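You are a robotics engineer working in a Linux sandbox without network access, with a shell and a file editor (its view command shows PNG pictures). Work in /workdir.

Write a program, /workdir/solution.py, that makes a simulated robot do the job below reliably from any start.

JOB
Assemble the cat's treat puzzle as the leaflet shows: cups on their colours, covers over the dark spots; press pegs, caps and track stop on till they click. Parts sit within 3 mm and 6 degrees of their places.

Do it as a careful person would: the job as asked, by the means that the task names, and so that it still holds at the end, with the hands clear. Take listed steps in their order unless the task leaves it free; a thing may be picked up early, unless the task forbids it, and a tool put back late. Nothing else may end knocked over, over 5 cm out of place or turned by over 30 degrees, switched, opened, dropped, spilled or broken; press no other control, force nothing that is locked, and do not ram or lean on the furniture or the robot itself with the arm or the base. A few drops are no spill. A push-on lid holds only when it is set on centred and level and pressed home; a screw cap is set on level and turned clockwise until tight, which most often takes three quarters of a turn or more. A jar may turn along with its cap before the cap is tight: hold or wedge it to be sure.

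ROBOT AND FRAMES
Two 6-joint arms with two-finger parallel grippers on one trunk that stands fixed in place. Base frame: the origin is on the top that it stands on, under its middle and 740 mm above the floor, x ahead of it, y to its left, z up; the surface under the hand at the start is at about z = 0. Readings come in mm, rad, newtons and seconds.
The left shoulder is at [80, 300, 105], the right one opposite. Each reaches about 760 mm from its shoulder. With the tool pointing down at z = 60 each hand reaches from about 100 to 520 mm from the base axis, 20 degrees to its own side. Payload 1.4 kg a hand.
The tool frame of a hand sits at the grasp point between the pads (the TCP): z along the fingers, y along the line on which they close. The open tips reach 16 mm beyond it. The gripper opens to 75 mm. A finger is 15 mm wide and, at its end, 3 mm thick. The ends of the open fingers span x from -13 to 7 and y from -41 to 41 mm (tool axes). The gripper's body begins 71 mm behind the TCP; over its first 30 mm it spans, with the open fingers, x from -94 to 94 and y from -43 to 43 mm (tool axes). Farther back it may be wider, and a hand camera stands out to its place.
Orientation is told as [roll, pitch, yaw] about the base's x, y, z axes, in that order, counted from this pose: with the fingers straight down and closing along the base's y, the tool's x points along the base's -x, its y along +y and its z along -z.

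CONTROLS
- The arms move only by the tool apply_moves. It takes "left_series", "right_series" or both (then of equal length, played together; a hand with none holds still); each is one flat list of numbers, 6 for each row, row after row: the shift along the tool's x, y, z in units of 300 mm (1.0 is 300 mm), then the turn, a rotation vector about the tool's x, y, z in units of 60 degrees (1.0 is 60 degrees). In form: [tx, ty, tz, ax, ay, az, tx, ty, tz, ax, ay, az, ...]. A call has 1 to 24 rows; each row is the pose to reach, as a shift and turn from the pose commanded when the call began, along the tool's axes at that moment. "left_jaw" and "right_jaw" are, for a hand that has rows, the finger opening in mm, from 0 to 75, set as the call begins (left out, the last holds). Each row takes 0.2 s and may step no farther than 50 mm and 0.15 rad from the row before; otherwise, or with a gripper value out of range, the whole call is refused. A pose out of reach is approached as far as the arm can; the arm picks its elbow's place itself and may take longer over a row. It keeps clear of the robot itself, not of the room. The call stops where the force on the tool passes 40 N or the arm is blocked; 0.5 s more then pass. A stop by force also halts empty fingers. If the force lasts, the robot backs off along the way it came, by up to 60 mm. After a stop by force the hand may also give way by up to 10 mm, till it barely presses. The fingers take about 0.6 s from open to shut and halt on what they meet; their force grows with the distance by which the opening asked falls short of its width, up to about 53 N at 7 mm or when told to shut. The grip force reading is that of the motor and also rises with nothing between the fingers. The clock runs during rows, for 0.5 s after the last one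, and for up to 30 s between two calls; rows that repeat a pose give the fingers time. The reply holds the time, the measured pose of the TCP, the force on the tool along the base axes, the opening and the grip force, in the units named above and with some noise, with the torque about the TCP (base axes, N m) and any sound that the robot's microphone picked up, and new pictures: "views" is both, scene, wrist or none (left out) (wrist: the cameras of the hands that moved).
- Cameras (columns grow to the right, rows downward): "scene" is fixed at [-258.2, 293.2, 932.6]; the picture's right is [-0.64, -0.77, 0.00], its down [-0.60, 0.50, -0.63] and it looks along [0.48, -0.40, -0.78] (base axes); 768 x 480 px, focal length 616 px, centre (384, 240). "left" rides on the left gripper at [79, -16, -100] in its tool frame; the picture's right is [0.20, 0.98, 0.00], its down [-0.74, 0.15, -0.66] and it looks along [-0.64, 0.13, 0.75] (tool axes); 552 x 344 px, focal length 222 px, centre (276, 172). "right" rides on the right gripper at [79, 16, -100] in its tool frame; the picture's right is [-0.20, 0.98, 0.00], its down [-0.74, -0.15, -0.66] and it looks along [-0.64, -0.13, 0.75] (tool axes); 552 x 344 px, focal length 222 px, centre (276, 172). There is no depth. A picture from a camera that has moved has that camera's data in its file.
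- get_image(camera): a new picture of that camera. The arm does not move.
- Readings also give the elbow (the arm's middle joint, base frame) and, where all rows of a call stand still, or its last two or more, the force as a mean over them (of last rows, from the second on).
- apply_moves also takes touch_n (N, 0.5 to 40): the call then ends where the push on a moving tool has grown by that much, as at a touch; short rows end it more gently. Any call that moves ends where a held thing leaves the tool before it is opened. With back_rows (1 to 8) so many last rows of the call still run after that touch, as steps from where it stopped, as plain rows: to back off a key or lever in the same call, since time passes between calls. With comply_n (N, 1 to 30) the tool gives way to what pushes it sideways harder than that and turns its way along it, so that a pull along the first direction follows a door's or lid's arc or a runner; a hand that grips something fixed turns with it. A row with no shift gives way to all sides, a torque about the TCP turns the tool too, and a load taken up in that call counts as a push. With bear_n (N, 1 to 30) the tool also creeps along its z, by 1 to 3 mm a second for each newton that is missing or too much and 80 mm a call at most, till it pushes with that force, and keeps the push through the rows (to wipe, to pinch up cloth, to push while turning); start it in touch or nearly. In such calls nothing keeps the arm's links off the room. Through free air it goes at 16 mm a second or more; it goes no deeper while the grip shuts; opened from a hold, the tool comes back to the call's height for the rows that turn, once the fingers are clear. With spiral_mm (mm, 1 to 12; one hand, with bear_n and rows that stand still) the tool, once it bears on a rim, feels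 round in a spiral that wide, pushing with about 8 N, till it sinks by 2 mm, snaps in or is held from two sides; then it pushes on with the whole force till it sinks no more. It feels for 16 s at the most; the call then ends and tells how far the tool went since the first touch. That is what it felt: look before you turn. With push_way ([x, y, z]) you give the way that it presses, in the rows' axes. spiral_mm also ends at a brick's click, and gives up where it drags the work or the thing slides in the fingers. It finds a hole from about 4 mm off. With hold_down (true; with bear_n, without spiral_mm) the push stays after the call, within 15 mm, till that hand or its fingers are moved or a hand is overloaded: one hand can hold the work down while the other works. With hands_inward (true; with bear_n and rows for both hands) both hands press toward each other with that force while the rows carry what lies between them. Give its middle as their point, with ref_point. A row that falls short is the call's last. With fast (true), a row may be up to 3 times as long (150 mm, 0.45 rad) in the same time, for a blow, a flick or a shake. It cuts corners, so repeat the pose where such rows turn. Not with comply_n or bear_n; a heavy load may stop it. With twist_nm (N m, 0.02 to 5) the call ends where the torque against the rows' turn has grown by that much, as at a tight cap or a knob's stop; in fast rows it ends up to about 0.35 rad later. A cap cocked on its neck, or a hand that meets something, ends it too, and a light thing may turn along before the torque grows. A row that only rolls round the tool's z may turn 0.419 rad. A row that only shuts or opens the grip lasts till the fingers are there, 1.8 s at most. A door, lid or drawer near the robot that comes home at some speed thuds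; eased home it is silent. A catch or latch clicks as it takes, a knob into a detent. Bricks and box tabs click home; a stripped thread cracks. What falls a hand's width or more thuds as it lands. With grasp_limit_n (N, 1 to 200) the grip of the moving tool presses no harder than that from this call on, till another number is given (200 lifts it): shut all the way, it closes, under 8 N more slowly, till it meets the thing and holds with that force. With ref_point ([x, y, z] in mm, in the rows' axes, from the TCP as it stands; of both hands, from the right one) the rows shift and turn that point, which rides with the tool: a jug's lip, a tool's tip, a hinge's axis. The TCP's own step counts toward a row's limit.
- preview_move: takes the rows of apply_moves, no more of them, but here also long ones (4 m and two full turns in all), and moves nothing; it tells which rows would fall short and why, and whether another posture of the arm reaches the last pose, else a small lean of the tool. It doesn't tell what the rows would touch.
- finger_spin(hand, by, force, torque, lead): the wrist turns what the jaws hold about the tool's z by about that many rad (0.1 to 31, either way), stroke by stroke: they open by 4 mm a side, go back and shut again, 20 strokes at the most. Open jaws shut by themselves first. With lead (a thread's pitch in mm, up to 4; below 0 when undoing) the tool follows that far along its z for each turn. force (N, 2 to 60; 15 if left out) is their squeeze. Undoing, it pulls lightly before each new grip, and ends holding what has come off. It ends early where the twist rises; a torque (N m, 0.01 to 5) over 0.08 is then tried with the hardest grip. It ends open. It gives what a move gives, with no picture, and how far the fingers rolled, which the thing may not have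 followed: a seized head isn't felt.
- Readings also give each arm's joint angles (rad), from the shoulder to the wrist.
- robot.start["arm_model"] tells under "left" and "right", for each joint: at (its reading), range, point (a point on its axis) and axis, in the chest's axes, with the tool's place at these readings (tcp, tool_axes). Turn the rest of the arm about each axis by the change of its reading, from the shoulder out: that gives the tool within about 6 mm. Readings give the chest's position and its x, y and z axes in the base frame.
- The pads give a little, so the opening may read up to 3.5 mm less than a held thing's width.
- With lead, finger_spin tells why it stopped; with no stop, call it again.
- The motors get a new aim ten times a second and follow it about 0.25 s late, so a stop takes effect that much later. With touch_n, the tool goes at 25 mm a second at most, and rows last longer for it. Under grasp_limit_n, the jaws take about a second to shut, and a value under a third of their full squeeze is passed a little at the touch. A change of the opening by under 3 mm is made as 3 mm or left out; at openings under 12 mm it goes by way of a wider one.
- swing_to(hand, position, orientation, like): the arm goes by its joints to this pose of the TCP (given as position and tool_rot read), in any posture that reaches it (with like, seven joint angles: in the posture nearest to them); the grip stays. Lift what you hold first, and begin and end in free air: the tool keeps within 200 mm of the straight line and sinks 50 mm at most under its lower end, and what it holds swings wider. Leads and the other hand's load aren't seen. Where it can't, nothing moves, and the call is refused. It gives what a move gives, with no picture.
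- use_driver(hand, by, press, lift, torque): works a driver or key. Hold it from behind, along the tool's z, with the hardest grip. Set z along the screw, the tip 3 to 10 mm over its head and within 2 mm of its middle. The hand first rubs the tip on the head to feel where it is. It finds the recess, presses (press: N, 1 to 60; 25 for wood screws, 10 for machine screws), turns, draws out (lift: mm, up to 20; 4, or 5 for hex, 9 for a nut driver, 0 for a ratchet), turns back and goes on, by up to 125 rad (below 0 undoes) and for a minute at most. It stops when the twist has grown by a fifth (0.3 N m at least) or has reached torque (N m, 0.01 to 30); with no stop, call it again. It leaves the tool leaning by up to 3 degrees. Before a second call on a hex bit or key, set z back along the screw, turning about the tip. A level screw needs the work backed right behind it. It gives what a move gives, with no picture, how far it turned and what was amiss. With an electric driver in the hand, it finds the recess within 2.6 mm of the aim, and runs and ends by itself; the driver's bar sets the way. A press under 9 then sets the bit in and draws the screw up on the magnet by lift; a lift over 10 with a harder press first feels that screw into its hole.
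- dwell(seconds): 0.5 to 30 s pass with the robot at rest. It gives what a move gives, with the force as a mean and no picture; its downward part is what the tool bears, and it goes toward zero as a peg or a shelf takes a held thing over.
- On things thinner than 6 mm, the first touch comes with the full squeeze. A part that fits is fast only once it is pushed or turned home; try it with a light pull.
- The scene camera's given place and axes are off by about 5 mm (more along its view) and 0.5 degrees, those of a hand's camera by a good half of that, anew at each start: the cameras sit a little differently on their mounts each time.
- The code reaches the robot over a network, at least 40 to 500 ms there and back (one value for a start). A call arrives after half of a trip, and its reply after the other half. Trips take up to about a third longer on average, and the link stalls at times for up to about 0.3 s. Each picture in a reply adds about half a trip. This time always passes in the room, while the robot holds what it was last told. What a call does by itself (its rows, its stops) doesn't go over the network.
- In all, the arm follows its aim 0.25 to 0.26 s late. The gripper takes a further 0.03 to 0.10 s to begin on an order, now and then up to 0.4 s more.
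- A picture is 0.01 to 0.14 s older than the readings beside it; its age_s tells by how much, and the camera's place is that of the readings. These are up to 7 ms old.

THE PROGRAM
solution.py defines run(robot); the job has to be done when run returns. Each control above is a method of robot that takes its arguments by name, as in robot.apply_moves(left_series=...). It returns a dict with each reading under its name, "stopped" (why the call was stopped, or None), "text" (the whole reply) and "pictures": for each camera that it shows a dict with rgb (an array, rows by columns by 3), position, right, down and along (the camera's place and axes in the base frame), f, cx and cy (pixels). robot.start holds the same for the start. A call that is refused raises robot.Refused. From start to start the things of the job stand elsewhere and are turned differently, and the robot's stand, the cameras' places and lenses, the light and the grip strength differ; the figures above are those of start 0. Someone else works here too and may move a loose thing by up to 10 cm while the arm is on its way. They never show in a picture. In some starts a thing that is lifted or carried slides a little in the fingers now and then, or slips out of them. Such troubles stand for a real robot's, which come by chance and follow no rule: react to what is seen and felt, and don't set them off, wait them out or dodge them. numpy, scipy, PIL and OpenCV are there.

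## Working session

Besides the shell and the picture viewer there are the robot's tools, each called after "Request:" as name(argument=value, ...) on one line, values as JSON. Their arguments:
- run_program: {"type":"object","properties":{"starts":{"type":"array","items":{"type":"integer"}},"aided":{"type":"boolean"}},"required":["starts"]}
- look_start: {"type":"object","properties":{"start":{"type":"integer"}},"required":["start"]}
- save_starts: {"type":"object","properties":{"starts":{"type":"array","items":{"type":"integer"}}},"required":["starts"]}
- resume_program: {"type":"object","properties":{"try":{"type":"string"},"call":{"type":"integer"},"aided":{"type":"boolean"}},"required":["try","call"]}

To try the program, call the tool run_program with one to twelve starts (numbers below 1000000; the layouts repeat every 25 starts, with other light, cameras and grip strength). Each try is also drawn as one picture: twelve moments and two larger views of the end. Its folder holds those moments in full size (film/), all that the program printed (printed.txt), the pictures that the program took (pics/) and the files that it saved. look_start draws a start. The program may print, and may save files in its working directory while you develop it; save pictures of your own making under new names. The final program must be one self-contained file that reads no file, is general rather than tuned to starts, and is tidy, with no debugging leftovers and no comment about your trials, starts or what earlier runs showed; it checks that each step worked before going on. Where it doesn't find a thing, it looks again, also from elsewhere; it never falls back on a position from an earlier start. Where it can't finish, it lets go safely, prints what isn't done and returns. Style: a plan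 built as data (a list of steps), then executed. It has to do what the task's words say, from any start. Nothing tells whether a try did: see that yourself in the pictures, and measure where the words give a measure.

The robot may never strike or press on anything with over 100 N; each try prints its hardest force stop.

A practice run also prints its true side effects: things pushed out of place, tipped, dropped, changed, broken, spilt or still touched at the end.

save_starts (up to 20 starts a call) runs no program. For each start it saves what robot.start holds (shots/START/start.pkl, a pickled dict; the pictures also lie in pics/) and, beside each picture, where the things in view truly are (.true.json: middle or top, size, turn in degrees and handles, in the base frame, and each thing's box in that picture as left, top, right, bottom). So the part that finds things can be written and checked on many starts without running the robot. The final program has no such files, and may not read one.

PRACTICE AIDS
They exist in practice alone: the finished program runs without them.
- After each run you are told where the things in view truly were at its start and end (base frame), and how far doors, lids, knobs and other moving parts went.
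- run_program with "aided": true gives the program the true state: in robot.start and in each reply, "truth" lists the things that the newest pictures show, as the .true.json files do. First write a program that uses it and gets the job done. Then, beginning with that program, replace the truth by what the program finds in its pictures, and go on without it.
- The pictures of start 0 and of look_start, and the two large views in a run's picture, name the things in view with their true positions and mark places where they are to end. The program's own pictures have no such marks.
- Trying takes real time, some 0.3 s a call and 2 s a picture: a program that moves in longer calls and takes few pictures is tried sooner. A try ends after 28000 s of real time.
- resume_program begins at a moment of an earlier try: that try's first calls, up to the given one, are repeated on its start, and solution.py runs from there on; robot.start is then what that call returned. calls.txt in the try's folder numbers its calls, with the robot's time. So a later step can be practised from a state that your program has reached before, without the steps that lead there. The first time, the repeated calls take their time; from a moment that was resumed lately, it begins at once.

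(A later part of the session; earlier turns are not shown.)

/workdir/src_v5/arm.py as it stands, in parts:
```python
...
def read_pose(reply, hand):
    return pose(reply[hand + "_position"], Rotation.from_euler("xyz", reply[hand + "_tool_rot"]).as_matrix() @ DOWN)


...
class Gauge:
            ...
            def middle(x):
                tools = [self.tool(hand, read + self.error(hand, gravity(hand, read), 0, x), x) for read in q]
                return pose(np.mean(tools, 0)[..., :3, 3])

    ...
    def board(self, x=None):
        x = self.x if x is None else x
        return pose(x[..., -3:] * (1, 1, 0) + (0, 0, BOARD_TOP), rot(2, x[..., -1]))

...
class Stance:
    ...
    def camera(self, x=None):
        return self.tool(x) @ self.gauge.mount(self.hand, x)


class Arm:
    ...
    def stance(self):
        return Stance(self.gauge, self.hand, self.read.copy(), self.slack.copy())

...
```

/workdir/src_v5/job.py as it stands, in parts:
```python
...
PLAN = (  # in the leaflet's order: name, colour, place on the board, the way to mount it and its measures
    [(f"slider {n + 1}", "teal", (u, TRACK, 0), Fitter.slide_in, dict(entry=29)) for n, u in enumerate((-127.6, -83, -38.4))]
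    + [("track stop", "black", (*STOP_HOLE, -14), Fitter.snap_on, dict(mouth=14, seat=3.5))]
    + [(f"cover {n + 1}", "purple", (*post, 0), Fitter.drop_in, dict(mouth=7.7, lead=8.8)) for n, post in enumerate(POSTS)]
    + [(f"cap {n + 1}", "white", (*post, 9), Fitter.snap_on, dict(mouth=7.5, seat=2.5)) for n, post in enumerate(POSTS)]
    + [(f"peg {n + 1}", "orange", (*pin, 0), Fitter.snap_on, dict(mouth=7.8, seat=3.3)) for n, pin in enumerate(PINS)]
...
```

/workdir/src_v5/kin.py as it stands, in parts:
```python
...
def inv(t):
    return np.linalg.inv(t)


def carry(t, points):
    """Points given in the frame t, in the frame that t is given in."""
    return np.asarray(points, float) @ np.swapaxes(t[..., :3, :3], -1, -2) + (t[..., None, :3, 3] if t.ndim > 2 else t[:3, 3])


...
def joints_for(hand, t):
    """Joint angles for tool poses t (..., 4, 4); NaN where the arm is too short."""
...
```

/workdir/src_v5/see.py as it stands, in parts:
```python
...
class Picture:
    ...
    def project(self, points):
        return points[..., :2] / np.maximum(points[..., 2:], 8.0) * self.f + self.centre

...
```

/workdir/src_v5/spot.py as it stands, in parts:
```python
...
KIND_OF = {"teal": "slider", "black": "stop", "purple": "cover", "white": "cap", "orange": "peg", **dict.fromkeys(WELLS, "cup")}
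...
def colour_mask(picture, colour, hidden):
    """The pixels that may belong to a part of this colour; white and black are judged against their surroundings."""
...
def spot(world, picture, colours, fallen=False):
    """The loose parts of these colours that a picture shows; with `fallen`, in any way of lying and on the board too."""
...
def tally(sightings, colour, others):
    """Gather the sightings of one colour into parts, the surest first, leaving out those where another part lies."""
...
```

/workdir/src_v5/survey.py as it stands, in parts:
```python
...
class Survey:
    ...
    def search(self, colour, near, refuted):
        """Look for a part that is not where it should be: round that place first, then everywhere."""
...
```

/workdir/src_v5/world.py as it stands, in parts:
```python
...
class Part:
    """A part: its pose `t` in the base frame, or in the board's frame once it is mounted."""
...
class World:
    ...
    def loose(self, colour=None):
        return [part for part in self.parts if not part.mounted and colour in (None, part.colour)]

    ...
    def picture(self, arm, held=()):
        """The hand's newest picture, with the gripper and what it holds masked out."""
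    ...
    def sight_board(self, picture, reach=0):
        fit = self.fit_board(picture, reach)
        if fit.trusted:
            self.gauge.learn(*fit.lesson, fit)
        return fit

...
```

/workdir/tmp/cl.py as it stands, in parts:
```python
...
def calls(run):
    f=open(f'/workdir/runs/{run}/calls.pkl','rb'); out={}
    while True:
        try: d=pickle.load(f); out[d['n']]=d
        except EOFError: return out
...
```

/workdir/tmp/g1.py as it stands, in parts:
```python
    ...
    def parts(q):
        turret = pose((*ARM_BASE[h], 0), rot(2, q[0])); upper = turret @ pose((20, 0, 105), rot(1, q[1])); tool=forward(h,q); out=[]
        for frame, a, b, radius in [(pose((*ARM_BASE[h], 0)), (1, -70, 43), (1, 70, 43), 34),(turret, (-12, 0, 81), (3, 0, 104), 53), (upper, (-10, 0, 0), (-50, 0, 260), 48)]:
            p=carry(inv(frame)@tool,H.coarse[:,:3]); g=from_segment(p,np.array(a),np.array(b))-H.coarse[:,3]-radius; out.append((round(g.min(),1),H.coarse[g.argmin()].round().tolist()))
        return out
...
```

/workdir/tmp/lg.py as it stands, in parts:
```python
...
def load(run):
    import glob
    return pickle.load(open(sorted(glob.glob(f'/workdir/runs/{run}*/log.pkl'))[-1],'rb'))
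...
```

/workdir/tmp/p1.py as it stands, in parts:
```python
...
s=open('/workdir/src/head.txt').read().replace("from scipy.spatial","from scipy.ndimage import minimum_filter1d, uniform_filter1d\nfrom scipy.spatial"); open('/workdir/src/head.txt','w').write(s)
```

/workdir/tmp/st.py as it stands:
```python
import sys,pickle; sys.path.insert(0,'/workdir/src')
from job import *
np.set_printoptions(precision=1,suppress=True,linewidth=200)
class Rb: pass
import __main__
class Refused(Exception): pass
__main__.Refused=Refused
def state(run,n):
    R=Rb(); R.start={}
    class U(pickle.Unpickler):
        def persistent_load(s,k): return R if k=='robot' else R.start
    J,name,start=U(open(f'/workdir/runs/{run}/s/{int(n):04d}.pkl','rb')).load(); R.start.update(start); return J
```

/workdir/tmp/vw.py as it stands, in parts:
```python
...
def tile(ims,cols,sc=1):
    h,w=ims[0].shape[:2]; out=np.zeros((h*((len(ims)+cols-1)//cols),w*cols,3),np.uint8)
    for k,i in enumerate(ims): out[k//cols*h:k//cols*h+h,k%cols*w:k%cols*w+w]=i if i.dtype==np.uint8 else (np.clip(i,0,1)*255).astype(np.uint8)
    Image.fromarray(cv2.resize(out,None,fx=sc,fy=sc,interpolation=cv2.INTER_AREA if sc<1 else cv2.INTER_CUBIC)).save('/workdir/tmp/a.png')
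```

View /workdir/tmp/a.png

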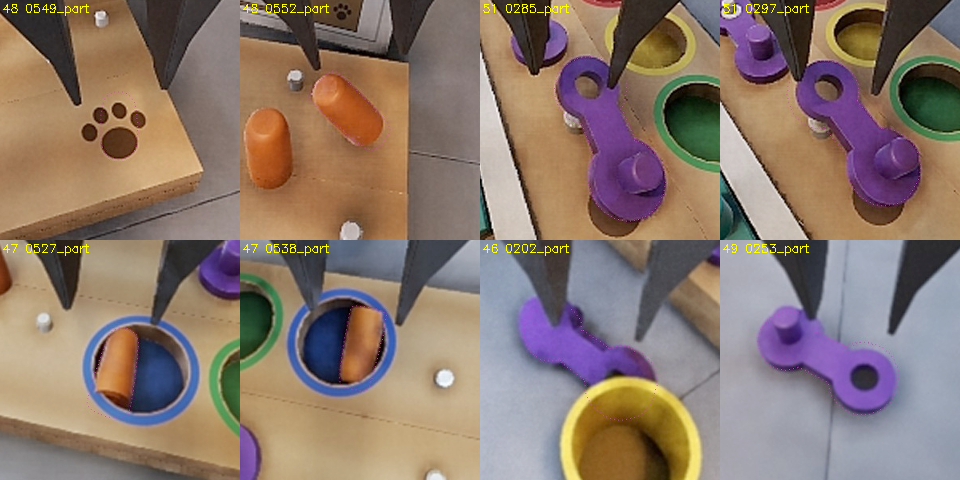

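```bash
cd /workdir; cat src/see.py; ls runs/030_start48/pics | sed -n '1,6p'; ls runs/030_start48/pics | wc -l; cat tmp/cl.py | head -12; cat tmp/sub.py
```

```text
import cv2
from kin import *

# ---------------------------------------------------------------- pictures and outline fitting
HUES = {  # hue, half width of the hue band, least saturation, and how bright light shifts the hue and the saturation
    "red": (0, 10, 0.42, 0, 0), "orange": (19, 7, 0.64, 8, -0.1), "yellow": (45, 12, 0.58, 5, -0.1), "green": (128, 26, 0.33, 0, 0),
    "teal": (177, 18, 0.36, 0, 0), "blue": (222, 14, 0.46, 0, 0), "purple": (267, 22, 0.33, 0, 0), "wood": (33, 12, 0.24, 0, 0)}


def ramp(x, low, high):
    return np.clip((x - low) / (high - low), 0, 1)


def hsv_of(rgb):
    return cv2.cvtColor(np.ascontiguousarray(rgb, np.float32).reshape(-1, 1, 3), cv2.COLOR_RGB2HSV).reshape(rgb.shape)


def likeness(hsv, colour):
    """From 0 to 1: how much these pixels look like the named colour."""
    hue, sat, val = np.moveaxis(hsv, -1, 0)
    if colour == "hollow":
        return np.ones_like(val)
    if colour == "white":
        return ramp(sat, 0.34, 0.2) * ramp(val, 0.2, 0.35)
    if colour == "black":
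        return ramp(val, 0.36, 0.22) * ramp(sat * val, 0.11, 0.06)
    if colour == "brown":
        return ramp(val, 0.72, 0.55) * ramp(np.abs((hue - 22 + 180) % 360 - 180), 35, 20) * ramp(sat, 0.1, 0.2)
    centre, width, least, drift, fade = HUES[colour]
    bright = ramp(val, 0.45, 0.85)
    off = np.abs((hue - centre - drift * bright + 180) % 360 - 180)
    return ramp(off, width + 4, width - 1) * ramp(sat - fade * bright, least - 0.07, least + 0.05) * ramp(val, 0.03, 0.07)


class Picture:
    """One picture with its lens data; `place` is the camera's pose in the base frame as it is read."""

    def __init__(self, shot):
        self.rgb = shot["rgb"].astype(np.float32) / 255
        self.soft = cv2.GaussianBlur(self.rgb, (0, 0), 0.6)
        self.hsv = hsv_of(self.soft)
        self.f, self.centre = shot["f"], np.array([shot["cx"], shot["cy"]]) - 0.5
        axes = Rotation.from_matrix(np.c_[shot["right"], shot["down"], shot["along"]]).as_matrix()
        self.place = pose(shot["position"], axes)
        self.height, self.width = self.rgb.shape[:2]
        self.hidden = self.blind = np.zeros((self.height, self.width), np.uint8)

    def project(self, points):
        return points[..., :2] / np.maximum(points[..., 2:], 8.0) * self.f + self.centre

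    def rays(self, pixels):
        pixels = np.asarray(pixels, float)
        return np.concatenate([(pixels - self.centre) / self.f, np.ones(pixels.shape[:-1] + (1,))], -1)

    def inside(self, pixels, margin=0):
        return ((pixels >= margin) & (pixels <= np.array([self.width, self.height]) - 1 - margin)).all(-1)

    def at(self, image, pixels):
        p = np.round(pixels).astype(int)
        return image[np.clip(p[..., 1], 0, self.height - 1), np.clip(p[..., 0], 0, self.width - 1)]

    def sample(self, pixels):
        p = pixels.astype(np.float32)
        return cv2.remap(self.soft, p[..., 0], p[..., 1], cv2.INTER_LINEAR, borderMode=cv2.BORDER_REPLICATE)

    def hull(self, points):
        """Indices and pixels of the outline of a convex body given in the camera's frame."""
        pixels = self.project(points)
        order = cv2.convexHull(pixels.astype(np.float32), returnPoints=False)[:, 0]
        return order, pixels[order]

    def cover(self, bodies):
        """How many of these convex bodies (camera frame) cover each pixel."""
        count = np.zeros((self.height, self.width), np.uint8)
        for points in bodies:
            if points[:, 2].max() > 8:
                corners = self.hull(points)[1]
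                low = np.maximum(corners.min(0), 0).astype(int)
                high = np.minimum(corners.max(0) + 2, (self.width, self.height)).astype(int)
                if (high > low).all():
                    patch = np.zeros((high - low)[::-1], np.uint8)
                    cv2.fillConvexPoly(patch, np.round((corners - low) * 8).astype(np.int32), 1, shift=3)
                    count[low[1]:high[1], low[0]:high[0]] += patch
        return count

    def coloured(self, shapes, t, colour):
        """How much of what shows of the shapes at the pose t (camera frame) has this colour."""
        body = self.cover([carry(t, s.points) for s in shapes]) > self.blind * 9
        return likeness(self.hsv[body], colour).mean() if body.sum() > 1 else 0.0


class Shape:
    """A convex body or a flat mark, with its colour and the colour that surrounds it where these are known."""

    def __init__(self, points, colour, around=None, solid=True, weight=1.0):
        self.points, self.colour, self.around = np.asarray(points, float), colour, around
        self.solid, self.weight = solid, weight


def lathe(profile, centre=(0, 0), sides=28):
    """Corners of a round body from (radius, z) pairs."""
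    a = np.arange(sides) * 2 * np.pi / sides
    grow = 2 / (1 + np.cos(np.pi / sides))
    return np.array([(centre[0] + grow * r * np.cos(t), centre[1] + grow * r * np.sin(t), z) for r, z in profile for t in a])


def block(xs, ys, zs):
    return np.array([(x, y, z) for x in xs for y in ys for z in zs], float)


def in_front(points, depth, near=25):
    """The corners of that part of a convex body which lies before the camera."""
    front = depth >= near
    share = ((depth[front, None] - near) / (depth[front, None] - depth[~front]))[..., None]
    return np.r_[points[front], (points[front, None] + share * (points[~front] - points[front, None])).reshape(-1, 3)]


def outline(picture, shapes, t, hidden, spacing=2.5):
    """Visible outline samples of the shapes at the pose t: points in their frame, image normals, shape numbers."""
    bodies = [carry(t, s.points) for s in shapes]
    count = picture.cover([b for b, s in zip(bodies, shapes) if s.solid])
    points, normals, owners = [np.zeros((0, 3))], [np.zeros((0, 2))], [np.zeros(0, int)]
    for n, (shape, body) in enumerate(zip(shapes, bodies)):
        if shape.weight == 0 or body[:, 2].max() < 30:
            continue
        own = shape.points if body[:, 2].min() > 25 else in_front(shape.points, body[:, 2])
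        body = carry(t, own)
        order, corners = picture.hull(body)
        if len(order) < 3 or (corners.max(0) < 0).any() or (corners.min(0) > (picture.width, picture.height)).any():
            continue
        step = np.roll(corners, -1, 0) - corners
        length = np.maximum(np.linalg.norm(step, axis=1), 1e-6)
        ends = np.cumsum(length)
        along = np.linspace(0, ends[-1], int(np.clip(ends[-1] / spacing, 8, 3000)), endpoint=False)
        k = np.searchsorted(ends, along, side="right")
        a, b = order[k], order[(k + 1) % len(order)]
        part = 1 - (ends[k] - along) / length[k]
        part = part * body[a, 2] / np.maximum(part * body[a, 2] + (1 - part) * body[b, 2], 1e-6)
        p = own[a] + part[:, None] * (own[b] - own[a])
        normal = np.c_[step[k, 1], -step[k, 0]] / length[k, None]
        pixels = picture.project(carry(t, p))
        keep = picture.inside(pixels, 3) & (picture.at(hidden, pixels) == 0)
        if shape.colour == "hollow":  # a mouth in the top face
            keep &= unit(inv(t)[:3, 3] - own.mean(0))[2] > 0.25
        else:
            keep &= picture.at(count, pixels + 2.2 * normal) == 0
            keep &= shape.solid or picture.at(count, pixels - 2.0 * normal) == 0
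        keep &= np.cumsum(keep) % (keep.sum() // 140 + 1) == 0
        points.append(p[keep])
        normals.append(normal[keep])
        owners.append(np.full(keep.sum(), n))
    return np.concatenate(points), np.concatenate(normals), np.concatenate(owners)


def edge_scores(picture, shapes, pixels, normals, owners, reach):
    """For steps of half a pixel along each normal: how well an edge of the expected colours fits there."""
    steps = np.arange(-2 * reach - 4, 2 * reach + 5) / 2
    rgb = picture.sample(pixels[:, None] + steps[:, None] * normals[:, None])
    hsv = hsv_of(rgb)
    slope = np.linalg.norm(rgb[:, 5:-3] - rgb[:, 3:-5], axis=-1) / (0.25 + (hsv[:, :-8, 2] + hsv[:, 8:, 2]) / 2)
    fits = np.zeros(slope.shape, np.float32)
    kinds = [(s.colour, s.around) for s in shapes]
    for colour, around in set(kinds):
        rows = np.array([k == (colour, around) for k in kinds])[owners]
        inner, outer = hsv[rows, :-8], hsv[rows, 8:]
        like = likeness(hsv[rows], colour) if colour else None
        if colour is None:
            fit = 0.4
        elif colour in ("brown", "black", "hollow"):
            fit = like[:, :-8] * ramp(inner[..., 2] / (outer[..., 2] + 1e-3), 0.85, 0.68)
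        elif colour == "white" and around is None:
            lighter = np.maximum(ramp(inner[..., 2] - outer[..., 2], 0.0, 0.06), ramp(outer[..., 1] - inner[..., 1], 0.1, 0.2))
            fit = like[:, :-8] * np.maximum(lighter, 0.3)
        else:
            fit = np.maximum(like[:, :-8] * (1 - 0.9 * like[:, 8:]), 0.3 * (reach <= 2 and around is None))
        fits[rows] = fit * (likeness(outer, around) if around else 1)
    return steps[4:-4], slope, fits


def find_edges(picture, shapes, pixels, normals, owners, reach):
    """The offset along each normal to its best edge, and how good that edge is."""
    steps, slope, fits = edge_scores(picture, shapes, pixels, normals, owners, reach)
    peak = np.zeros(slope.shape, bool)
    peak[:, 1:-1] = (slope[:, 1:-1] >= slope[:, :-2]) & (slope[:, 1:-1] > slope[:, 2:])
    quality = np.sqrt(ramp(slope, 0.015, 0.25)) * fits * peak
    best = np.clip((quality * (1 - 0.45 * (steps / reach) ** 2)).argmax(1), 1, len(steps) - 2)
    rows = np.arange(len(best))
    before, here, after = slope[rows, best - 1], slope[rows, best], slope[rows, best + 1]
    fine = np.clip(0.5 * (before - after) / np.minimum(before - 2 * here + after, -1e-6), -0.5, 0.5)
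    return steps[best] + fine / 2, quality[rows, best]


class Fit:
    """A fitted pose in the camera's frame, its covariance (own frame), and how much of the outline bears it out."""

    def __init__(self, t, cov, borne_out, owners):
        self.t, self.cov, self.borne_out, self.owners = t, cov, borne_out, owners
        self.agree, self.seen = int(borne_out.sum()), len(owners)
        self.share = self.agree / max(self.seen, 1)


def fit_outline(picture, shapes, guess, spread, reaches=(6, 4, 2.5, 2), start=None, hidden=None, noise=1.2):
    """Move the shapes onto their edges; `spread` is the guess's covariance. Blur may widen all outlines alike."""
    hidden = picture.hidden if hidden is None else hidden
    prior = np.diag([0.4 ** -2] * 7)
    prior[:6, :6] = np.linalg.inv(spread)
    t, wider = (guess if start is None else start), 0.0
    weights = np.array([s.weight for s in shapes])
    for reach in reaches:
        points, normals, owners = outline(picture, shapes, t, hidden)
        seen = len(points)
        if seen < 6:
            return Fit(t, spread, np.zeros(seen, bool), owners)
        pixels = picture.project(carry(t, points))
        offsets, quality = find_edges(picture, shapes, pixels, normals, owners, reach)
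        edges = pixels + offsets[:, None] * normals
        for width in (reach, reach / 2, max(reach / 4, 0.5)):
            seen_at = carry(t, points)
            miss = ((edges - picture.project(seen_at)) * normals).sum(1) - wider
            pull = np.c_[normals, -(normals * seen_at[:, :2]).sum(1) / seen_at[:, 2]] * (picture.f / seen_at[:, 2:]) @ t[:3, :3]
            jacobian = np.c_[pull, np.cross(points, pull), np.ones(seen)]
            w = weights[owners] * ramp(quality, 0.05, 0.6) / (1 + (miss / width) ** 2) ** 2 / noise ** 2
            info = prior + jacobian.T @ (w[:, None] * jacobian)
            step = np.linalg.solve(info, jacobian.T @ (w * miss) - prior @ np.r_[untwist(inv(guess) @ t), wider])
            t, wider = t @ twist(step[:6]), wider + step[6]
    return Fit(t, np.linalg.inv(info)[:6, :6], (np.abs(miss) < 1.1) & (quality > 0.15), owners)


def slide_onto_edges(picture, shapes, t, reach, hidden=None, turns=(0.0,)):
    """Shift and turn the shapes across the picture, by up to `reach` pixels, to where their outline fits best."""
    points, normals, owners = outline(picture, shapes, t, picture.hidden if hidden is None else hidden, 3.5)
    if len(points) < 6:
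        return t
    seen_at = carry(t, points)
    pixels = picture.project(seen_at)
    _, slope, fits = edge_scores(picture, shapes, pixels, normals, owners, reach)
    quality = cv2.GaussianBlur((np.sqrt(ramp(slope, 0.015, 0.25)) * fits).astype(np.float32), (11, 1), 1 + reach / 10)
    line = np.linspace(-reach, reach, 2 * min(int(reach), 14) + 1)
    shifts = np.stack(np.meshgrid(line, line), -1).reshape(-1, 2)
    shifts = shifts[np.hypot(*shifts.T) <= reach]
    middle = seen_at.mean(0)
    options = []
    for turn in turns:
        turned = pose(middle) @ twist(np.r_[0, 0, 0, turn * unit(middle)]) @ pose(-middle)
        flow = picture.project(carry(turned, seen_at)) - pixels
        index = np.clip(np.round(2 * (shifts @ normals.T + (flow * normals).sum(1) + reach)).astype(int), 0, 4 * reach)
        total = quality[np.arange(len(points)), index].sum(1)
        options.append((total.max(), shifts[total.argmax()], turned))
    _, shift, turned = max(options, key=lambda o: o[0])
    return shifted(turned @ t, np.r_[shift * middle[2] / picture.f, 0])
000_left.json
000_left.png
000_right.json
000_right.png
000_scene.json
000_scene.png
794
import sys,pickle; sys.path.insert(0,'/workdir/src')
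from arm import *
np.set_printoptions(precision=1,suppress=True,linewidth=200)
def calls(run):
    f=open(f'/workdir/runs/{run}/calls.pkl','rb'); out={}
    while True:
        try: d=pickle.load(f); out[d['n']]=d
        except EOFError: return out
if __name__=='__main__':
    C=calls(sys.argv[1]); kind=sys.argv[4] if len(sys.argv)>4 else None
    for n in range(int(sys.argv[2]),int(sys.argv[3])+1):
        d=C[n]; o=d['o']; h='left' if any(k.startswith('left') for k in d['args']) or d['args'].get('hand')=='left' else 'right'
def sub(f,*pairs):
    f='/workdir/src/'+f; s=open(f).read()
    for a,b in pairs:
        assert s.count(a)==1,(f,s.count(a),a); s=s.replace(a,b)
    open(f,'w').write(s)
def cut(f,a,b,new):
    f='/workdir/src/'+f; s=open(f).read(); i=s.index(a); j=s.index(b,i) if b else len(s)
    open(f,'w').write(s[:i]+new+s[j:])
```

```bash
cd /workdir/tmp; ls ../runs/030_start48/pics | grep png | sed -n '200,206p' | tr '\n' ' '; sed -n '540,546p' ../runs/030_start48/calls.txt | cut -c1-160; cat ../runs/030_start48/pics/$(ls ../runs/030_start48/pics | grep json | sed -n 200p); echo; python - <<'E'
from cl import *
C=calls('030_start48'); print([ (n,C[n]['args'].get('views')) for n in range(540,550)]); print(C[544]['o']['truth'][3]); print([l for l in C[544]['o']['text'].split('\n') if 'png' in l])
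E
sed -n '1,150p' ../src/arm.py | grep -n "def \|class "
```

```text
405_right.png 406_right.png 407_right.png 408_right.png 409_right.png 418_right.png 419_right.png 540 1186.9 s apply_moves
541 1188.2 s apply_moves
542 1189.6 s apply_moves
543 1190.7 s apply_moves
544 1191.9 s apply_moves
545 1197.1 s apply_moves
546 1202.5 s apply_moves
{"position": [296.6, 48.2, 156.5], "right": [0.8552, 0.5183, 0.0008], "down": [0.3784, -0.6255, 0.6823], "along": [0.3542, -0.5832, -0.7311], "f": 221.6, "cx": 276.0, "cy": 172.0, "age_s": 0.048}
[(540, None), (541, None), (542, None), (543, None), (544, 'wrist'), (545, 'wrist'), (546, 'wrist'), (547, None), (548, 'wrist'), (549, 'wrist')]
{'name': 'green treat cup', 'centre': [377.0, 217.0, 22.0], 'size': [44.0, 44.0, 44.0], 'yaw': 101.0, 'tilt': 0, 'foot_top_z': [0.0, 44.0]}
[]
10:def read_pose(reply, hand):
14:def gravity(hand, q):
21:def droop_under(load):
26:def jacobian(hand, q, point):
33:class Gauge:
41:    def __init__(self, start):
51:            def middle(x):
57:    def terms(self, hand, x=None):
61:    def error(self, hand, load, slack, x=None):
65:    def mount(self, hand, x=None):
68:    def footing(self, hand, x=None):
72:    def frames(self, hand, q):
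77:    def tool(self, hand, q, x=None):
80:    def joints(self, hand, tool):
83:    def margin(self, hand, q):
87:    def in_range(self, hand, q, margin):
92:    def board(self, x=None):
96:    def set_board(self, x, y, yaw):
101:    def loosen_board(self, by):
104:    def moved(self, hand, turned):
113:    def expect(self, model, x=None):
120:    def learn(self, model, guess, spread, fit):
132:    def learn_place(self, model, axes, values, noise):
140:class Stance:
143:    def __init__(self, gauge, hand, read, slack):
146:    def joints(self, x=None):
149:    def tool(self, x=None):
```

```bash
cd /workdir/tmp; cat > ds.py <<'E'
"dataset of search pictures after drops: cases(prefix) -> (run,n,name,J,pictures,truth)"
from st import *
from cl import calls
import glob,json,re,os
COL={s[0]:s[1] for s in PLAN}
def index(run):
    return [(f,json.load(open(f))) for f in sorted(glob.glob(f'/workdir/runs/{run}/pics/*t.json'))]
def picture_at(J,run,C,n,I):
    d=C[n]; o=d['o']; h='left' if 'left_series' in d['args'] else 'right'
    arm=J.world.arms[h]; arm.read=joints_for(h,read_pose(o,h)); arm.slack=np.zeros(6); arm.opening=o[h+'_opening']
    T=read_pose(o,h); want=carry(T,(79,-16 if h=='left' else 16,-100))
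    c=[(np.linalg.norm(np.array(j['position'])-want)+abs(int(os.path.basename(f).split('_')[0])-n)*.002,f,j) for f,j in I if h in f]
    e,f,j=min(c,key=lambda x:x[0]); assert e<4,e
    arm.reply=dict(o,pictures={h:dict(j,rgb=cv2.imread(f[:-4]+'png')[...,::-1].copy())})
    p=J.world.picture(arm); J.world.sight_board(p); return p
def refresh(J):
    for i,p in enumerate(J.world.parts):
        q=Part(p.kind,p.colour,p.t); q.__dict__.update({k:getattr(p,k) for k in('mounted','lost','fallen','goal','failures')}); J.world.parts[i]=q
def cases(prefix,key='INJECT',most=5):
    for d in sorted(glob.glob('/workdir/runs/'+prefix+'*')):
        run=d.split('/')[-1]; C=calls(run); I=index(run); L=open(d+'/dbg.txt').read().split('\n'); S=sorted(int(f[-8:-4]) for f in glob.glob(d+'/s/*.pkl'))
        name=None
        for i,l in enumerate(L):
            if '=====' in l: name=re.search('===== (.*) clock',l).group(1); n0=int(l.split()[0])
            if key in l:
                n=int(l.split()[0]); J=state(run,n0); refresh(J); col=COL[name]; kind=KIND_OF[col]
                ns=[]
                for m in L[i+1:]:
                    if '=====' in m: break
                    if ' search ' in m and int(m.split()[0]) not in ns and C[int(m.split()[0])]['args'].get('views'): ns.append(int(m.split()[0]))
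                    if ' take ' in m and ns and len(ns)>=most: break
                    if ' grasp ' in m: break
                ns=ns[:most]
                if not ns: continue
                known=[carry(J.world.gauge.board(),p.middle()) if p.mounted else p.middle() for p in J.world.parts if p.kind==kind]
                T=[t for k in range(n+1,min(n+120,max(C))) for t in (C[k]['o'].get('truth') or []) if kind in t['name'] and (kind!='cup' or col in t['name']) and C[k]['args'].get('views')
                   and all(np.linalg.norm((np.array(t['centre'])-q)[:2])>14 for q in known)]
                yield run,n,name,J,[picture_at(J,run,C,k,I) for k in ns],T[0] if T else None
if __name__=='__main__':
    for run,n,name,J,P,t in cases('030'):
        B=J.world.gauge.board(); col=COL[name]
        S=[p for pic in P for p in spot(J.world,pic,[col],True)]
        F=tally(S,col,[p for p in J.world.loose()])
        c=np.array(t['centre']) if t else np.zeros(3)
        print(run[-2:],n,name,len(P),carry(inv(B),c).round() if t else None,t and t['tilt'],' '.join('%s%.2f'%('*' if np.linalg.norm(p.middle()-c)<25 else '',p.worth) for p in F[:4]))
E
time python ds.py
```

```text
45 107 slider 3 1 [ 58. -25.  16.] 0 *1.00
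45 164 track stop 3 [   4. -174.  -20.] 90 *1.36 0.45 0.00 0.00
45 271 cover 2 1 [-86.  29.  13.] 0 *1.00
45 324 cap 2 5 [-91.  67.  -3.] 96 *1.04 0.03 0.00 0.00
45 451 peg 2 1 None None 1.00 0.00
45 647 peg 6 1 [149. -42.   8.] 94 *1.00
45 1135 blue cup 2 [-173.  130.   -8.] 91 *1.00
46 66 slider 2 1 [121. -42.  16.] 0 *1.00
46 135 track stop 4 [ 54. -26.  21.] 0 *1.04 0.01 0.01 0.00
46 196 cover 2 5 [-234.   -1.  -19.] 120 *1.52
46 250 cap 1 5 [-149.   -2.   19.] 0 0.03 0.00 0.00 0.00
46 446 peg 1 2 [137.  -3.   8.] 94 *1.52 0.00
46 684 peg 6 2 [198.  -7. -11.] 0 *1.49 0.00
46 775 yellow cup 5 [-86.  63.  14.] 23 
47 50 slider 1 2 [-170.  -16.   22.] 15 *0.76
47 197 track stop 3 [  64. -163.  -20.] 90 *0.71 0.00
47 277 cover 2 1 [161. -89.  13.] 0 *1.00
47 343 cap 2 3 [-50.  60.  11.] 86 *1.30 0.00 0.00 0.00
47 522 peg 3 2 [-137.  206.   16.] 9 0.98 0.00
47 855 yellow cup 2 [-63.  46.  22.] 0 *1.00
48 54 slider 1 1 [169. -19.  16.] 0 *1.00
48 153 track stop 1 [ 46. -66.  21.] 0 *0.86 0.00
48 184 cover 1 1 [-128.   -1.   13.] 0 *0.98
48 233 cap 1 5 [-152.    1.   19.] 0 0.02 0.00 0.00 0.00
48 542 peg 2 5 None None 1.00 0.70 0.00 0.00
48 868 peg 7 1 None None 1.00 0.00
48 987 green cup 1 [-16. 124.  -8.] 90 *1.00
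49 52 slider 1 1 [48. 10. 16.] 0 *1.00
49 171 track stop 4 [ 63. -16.  21.] 0 *0.99 0.21 0.00 0.00
49 236 cover 1 1 [-128.    0.   13.] 0 *1.00
49 324 cap 2 4 [-52. -25.  11.] 97 *1.18 0.09 0.00 0.00
49 452 peg 2 1 [221. -30. -22.] 94 *0.98
49 590 peg 5 1 [224.   7. -22.] 94 *1.00
49 705 yellow cup 5 [-83.  64.  15.] 66 
51 72 slider 2 2 [ 20. -84.  21.] 13 *1.03
51 195 track stop 2 [120.  14.  10.] 90 *1.12
51 280 cover 2 5 [-33.  11.  24.] 19 *2.75
51 428 cap 2 4 [-77.  53.  -3.] 96 *0.75 0.39 0.37 0.00
51 462 peg 1 5 [89. 41.  8.] 94 *0.07 0.00 0.00 0.00
51 727 peg 6 2 [88. 37.  8.] 94 0.72 0.00 0.00
51 807 yellow cup 1 [  6. 130.  -8.] 91 *1.00
real	1m16.615s
user	1m12.673s
sys	0m1.410s
```

```bash
cd /workdir/tmp; cat > t1.py <<'E'
from ds import *
from vw import tile
import pickle
ims=[]
for run,n,name,J,P,t in cases('030'):
    if (run[-2:],n) in (('51',462),('46',250),('46',775),('49',705)):
        c=np.array(t['centre']); 
        for p in P[:4]:
            px=p.project(carry(inv(p.stance.camera()),c)); h=45; z=2.2
            M=np.array([[1/z,0,px[0]-h],[0,1/z,px[1]-h]]); m=int(2*h*z)
            im=p.rgb.copy(); mask=colour_mask(p,COL[name],p.hidden)
            e=cv2.warpAffine(mask.astype(np.uint8),M,(m,m),flags=cv2.WARP_INVERSE_MAP|cv2.INTER_NEAREST)
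            im=cv2.warpAffine(im,M,(m,m),flags=cv2.WARP_INVERSE_MAP|cv2.INTER_CUBIC); im[cv2.morphologyEx(e,cv2.MORPH_GRADIENT,np.ones((2,2),np.uint8))>0]=(1,0,1)
            ims.append(im[::-1,::-1].copy())
tile(ims,4)
from scipy.spatial import ConvexHull
for k,c in(('cover','purple'),('slider','teal'),('cap','white')):
    P=Part(k,c); H=ConvexHull(P.points); vol=[ConvexHull(s.points).volume for s in P.shapes]; com=np.average([s.points.mean(0) for s in P.shapes],0,vol); out=set()
    for eq,sx in zip(H.equations,H.simplices):
        d=-(eq[:3]@com+eq[3]); f=com+d*eq[:3]; A=np.r_[P.points[sx].T,[[1,1,1]]]; w=np.linalg.lstsq(A,np.r_[f,1],rcond=None)[0]
        if w.min()>-0.02: out.add((round(np.degrees(np.arccos(-eq[2]))),round(np.degrees(np.arctan2(eq[1],eq[0]))),round(d,1)))
    print(k,com.round(1),sorted(out)[:14])
E
python t1.py
```

```text
cover [25.8 -0.   5.8] [(0, 0, np.float64(5.8)), (90, -93, np.float64(16.2)), (90, 93, np.float64(16.2)), (120, -92, np.float64(14.9)), (120, 92, np.float64(14.9)), (143, -109, np.float64(16.0)), (143, 109, np.float64(16.0)), (161, -174, np.float64(15.2)), (161, 174, np.float64(15.2))]
slider [-0.   0.   9.9] [(0, -180, np.float64(9.9)), (90, 0, np.float64(22.0)), (90, 180, np.float64(22.0)), (113, -90, np.float64(16.6)), (113, 90, np.float64(16.6)), (124, 0, np.float64(19.3)), (124, 180, np.float64(19.3)), (180, 0, np.float64(22.1))]
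cap [-0.   0.   8.3] [(0, 0, np.float64(8.3)), (90, -174, np.float64(11.0)), (90, -161, np.float64(11.0)), (90, -148, np.float64(11.0)), (90, -135, np.float64(11.0)), (90, -122, np.float64(11.0)), (90, -109, np.float64(11.0)), (90, -96, np.float64(11.0)), (90, -84, np.float64(11.0)), (90, -71, np.float64(11.0)), (90, -58, np.float64(11.0)), (90, -45, np.float64(11.0)), (90, -32, np.float64(11.0)), (90, -19, np.float64(11.0))]
```

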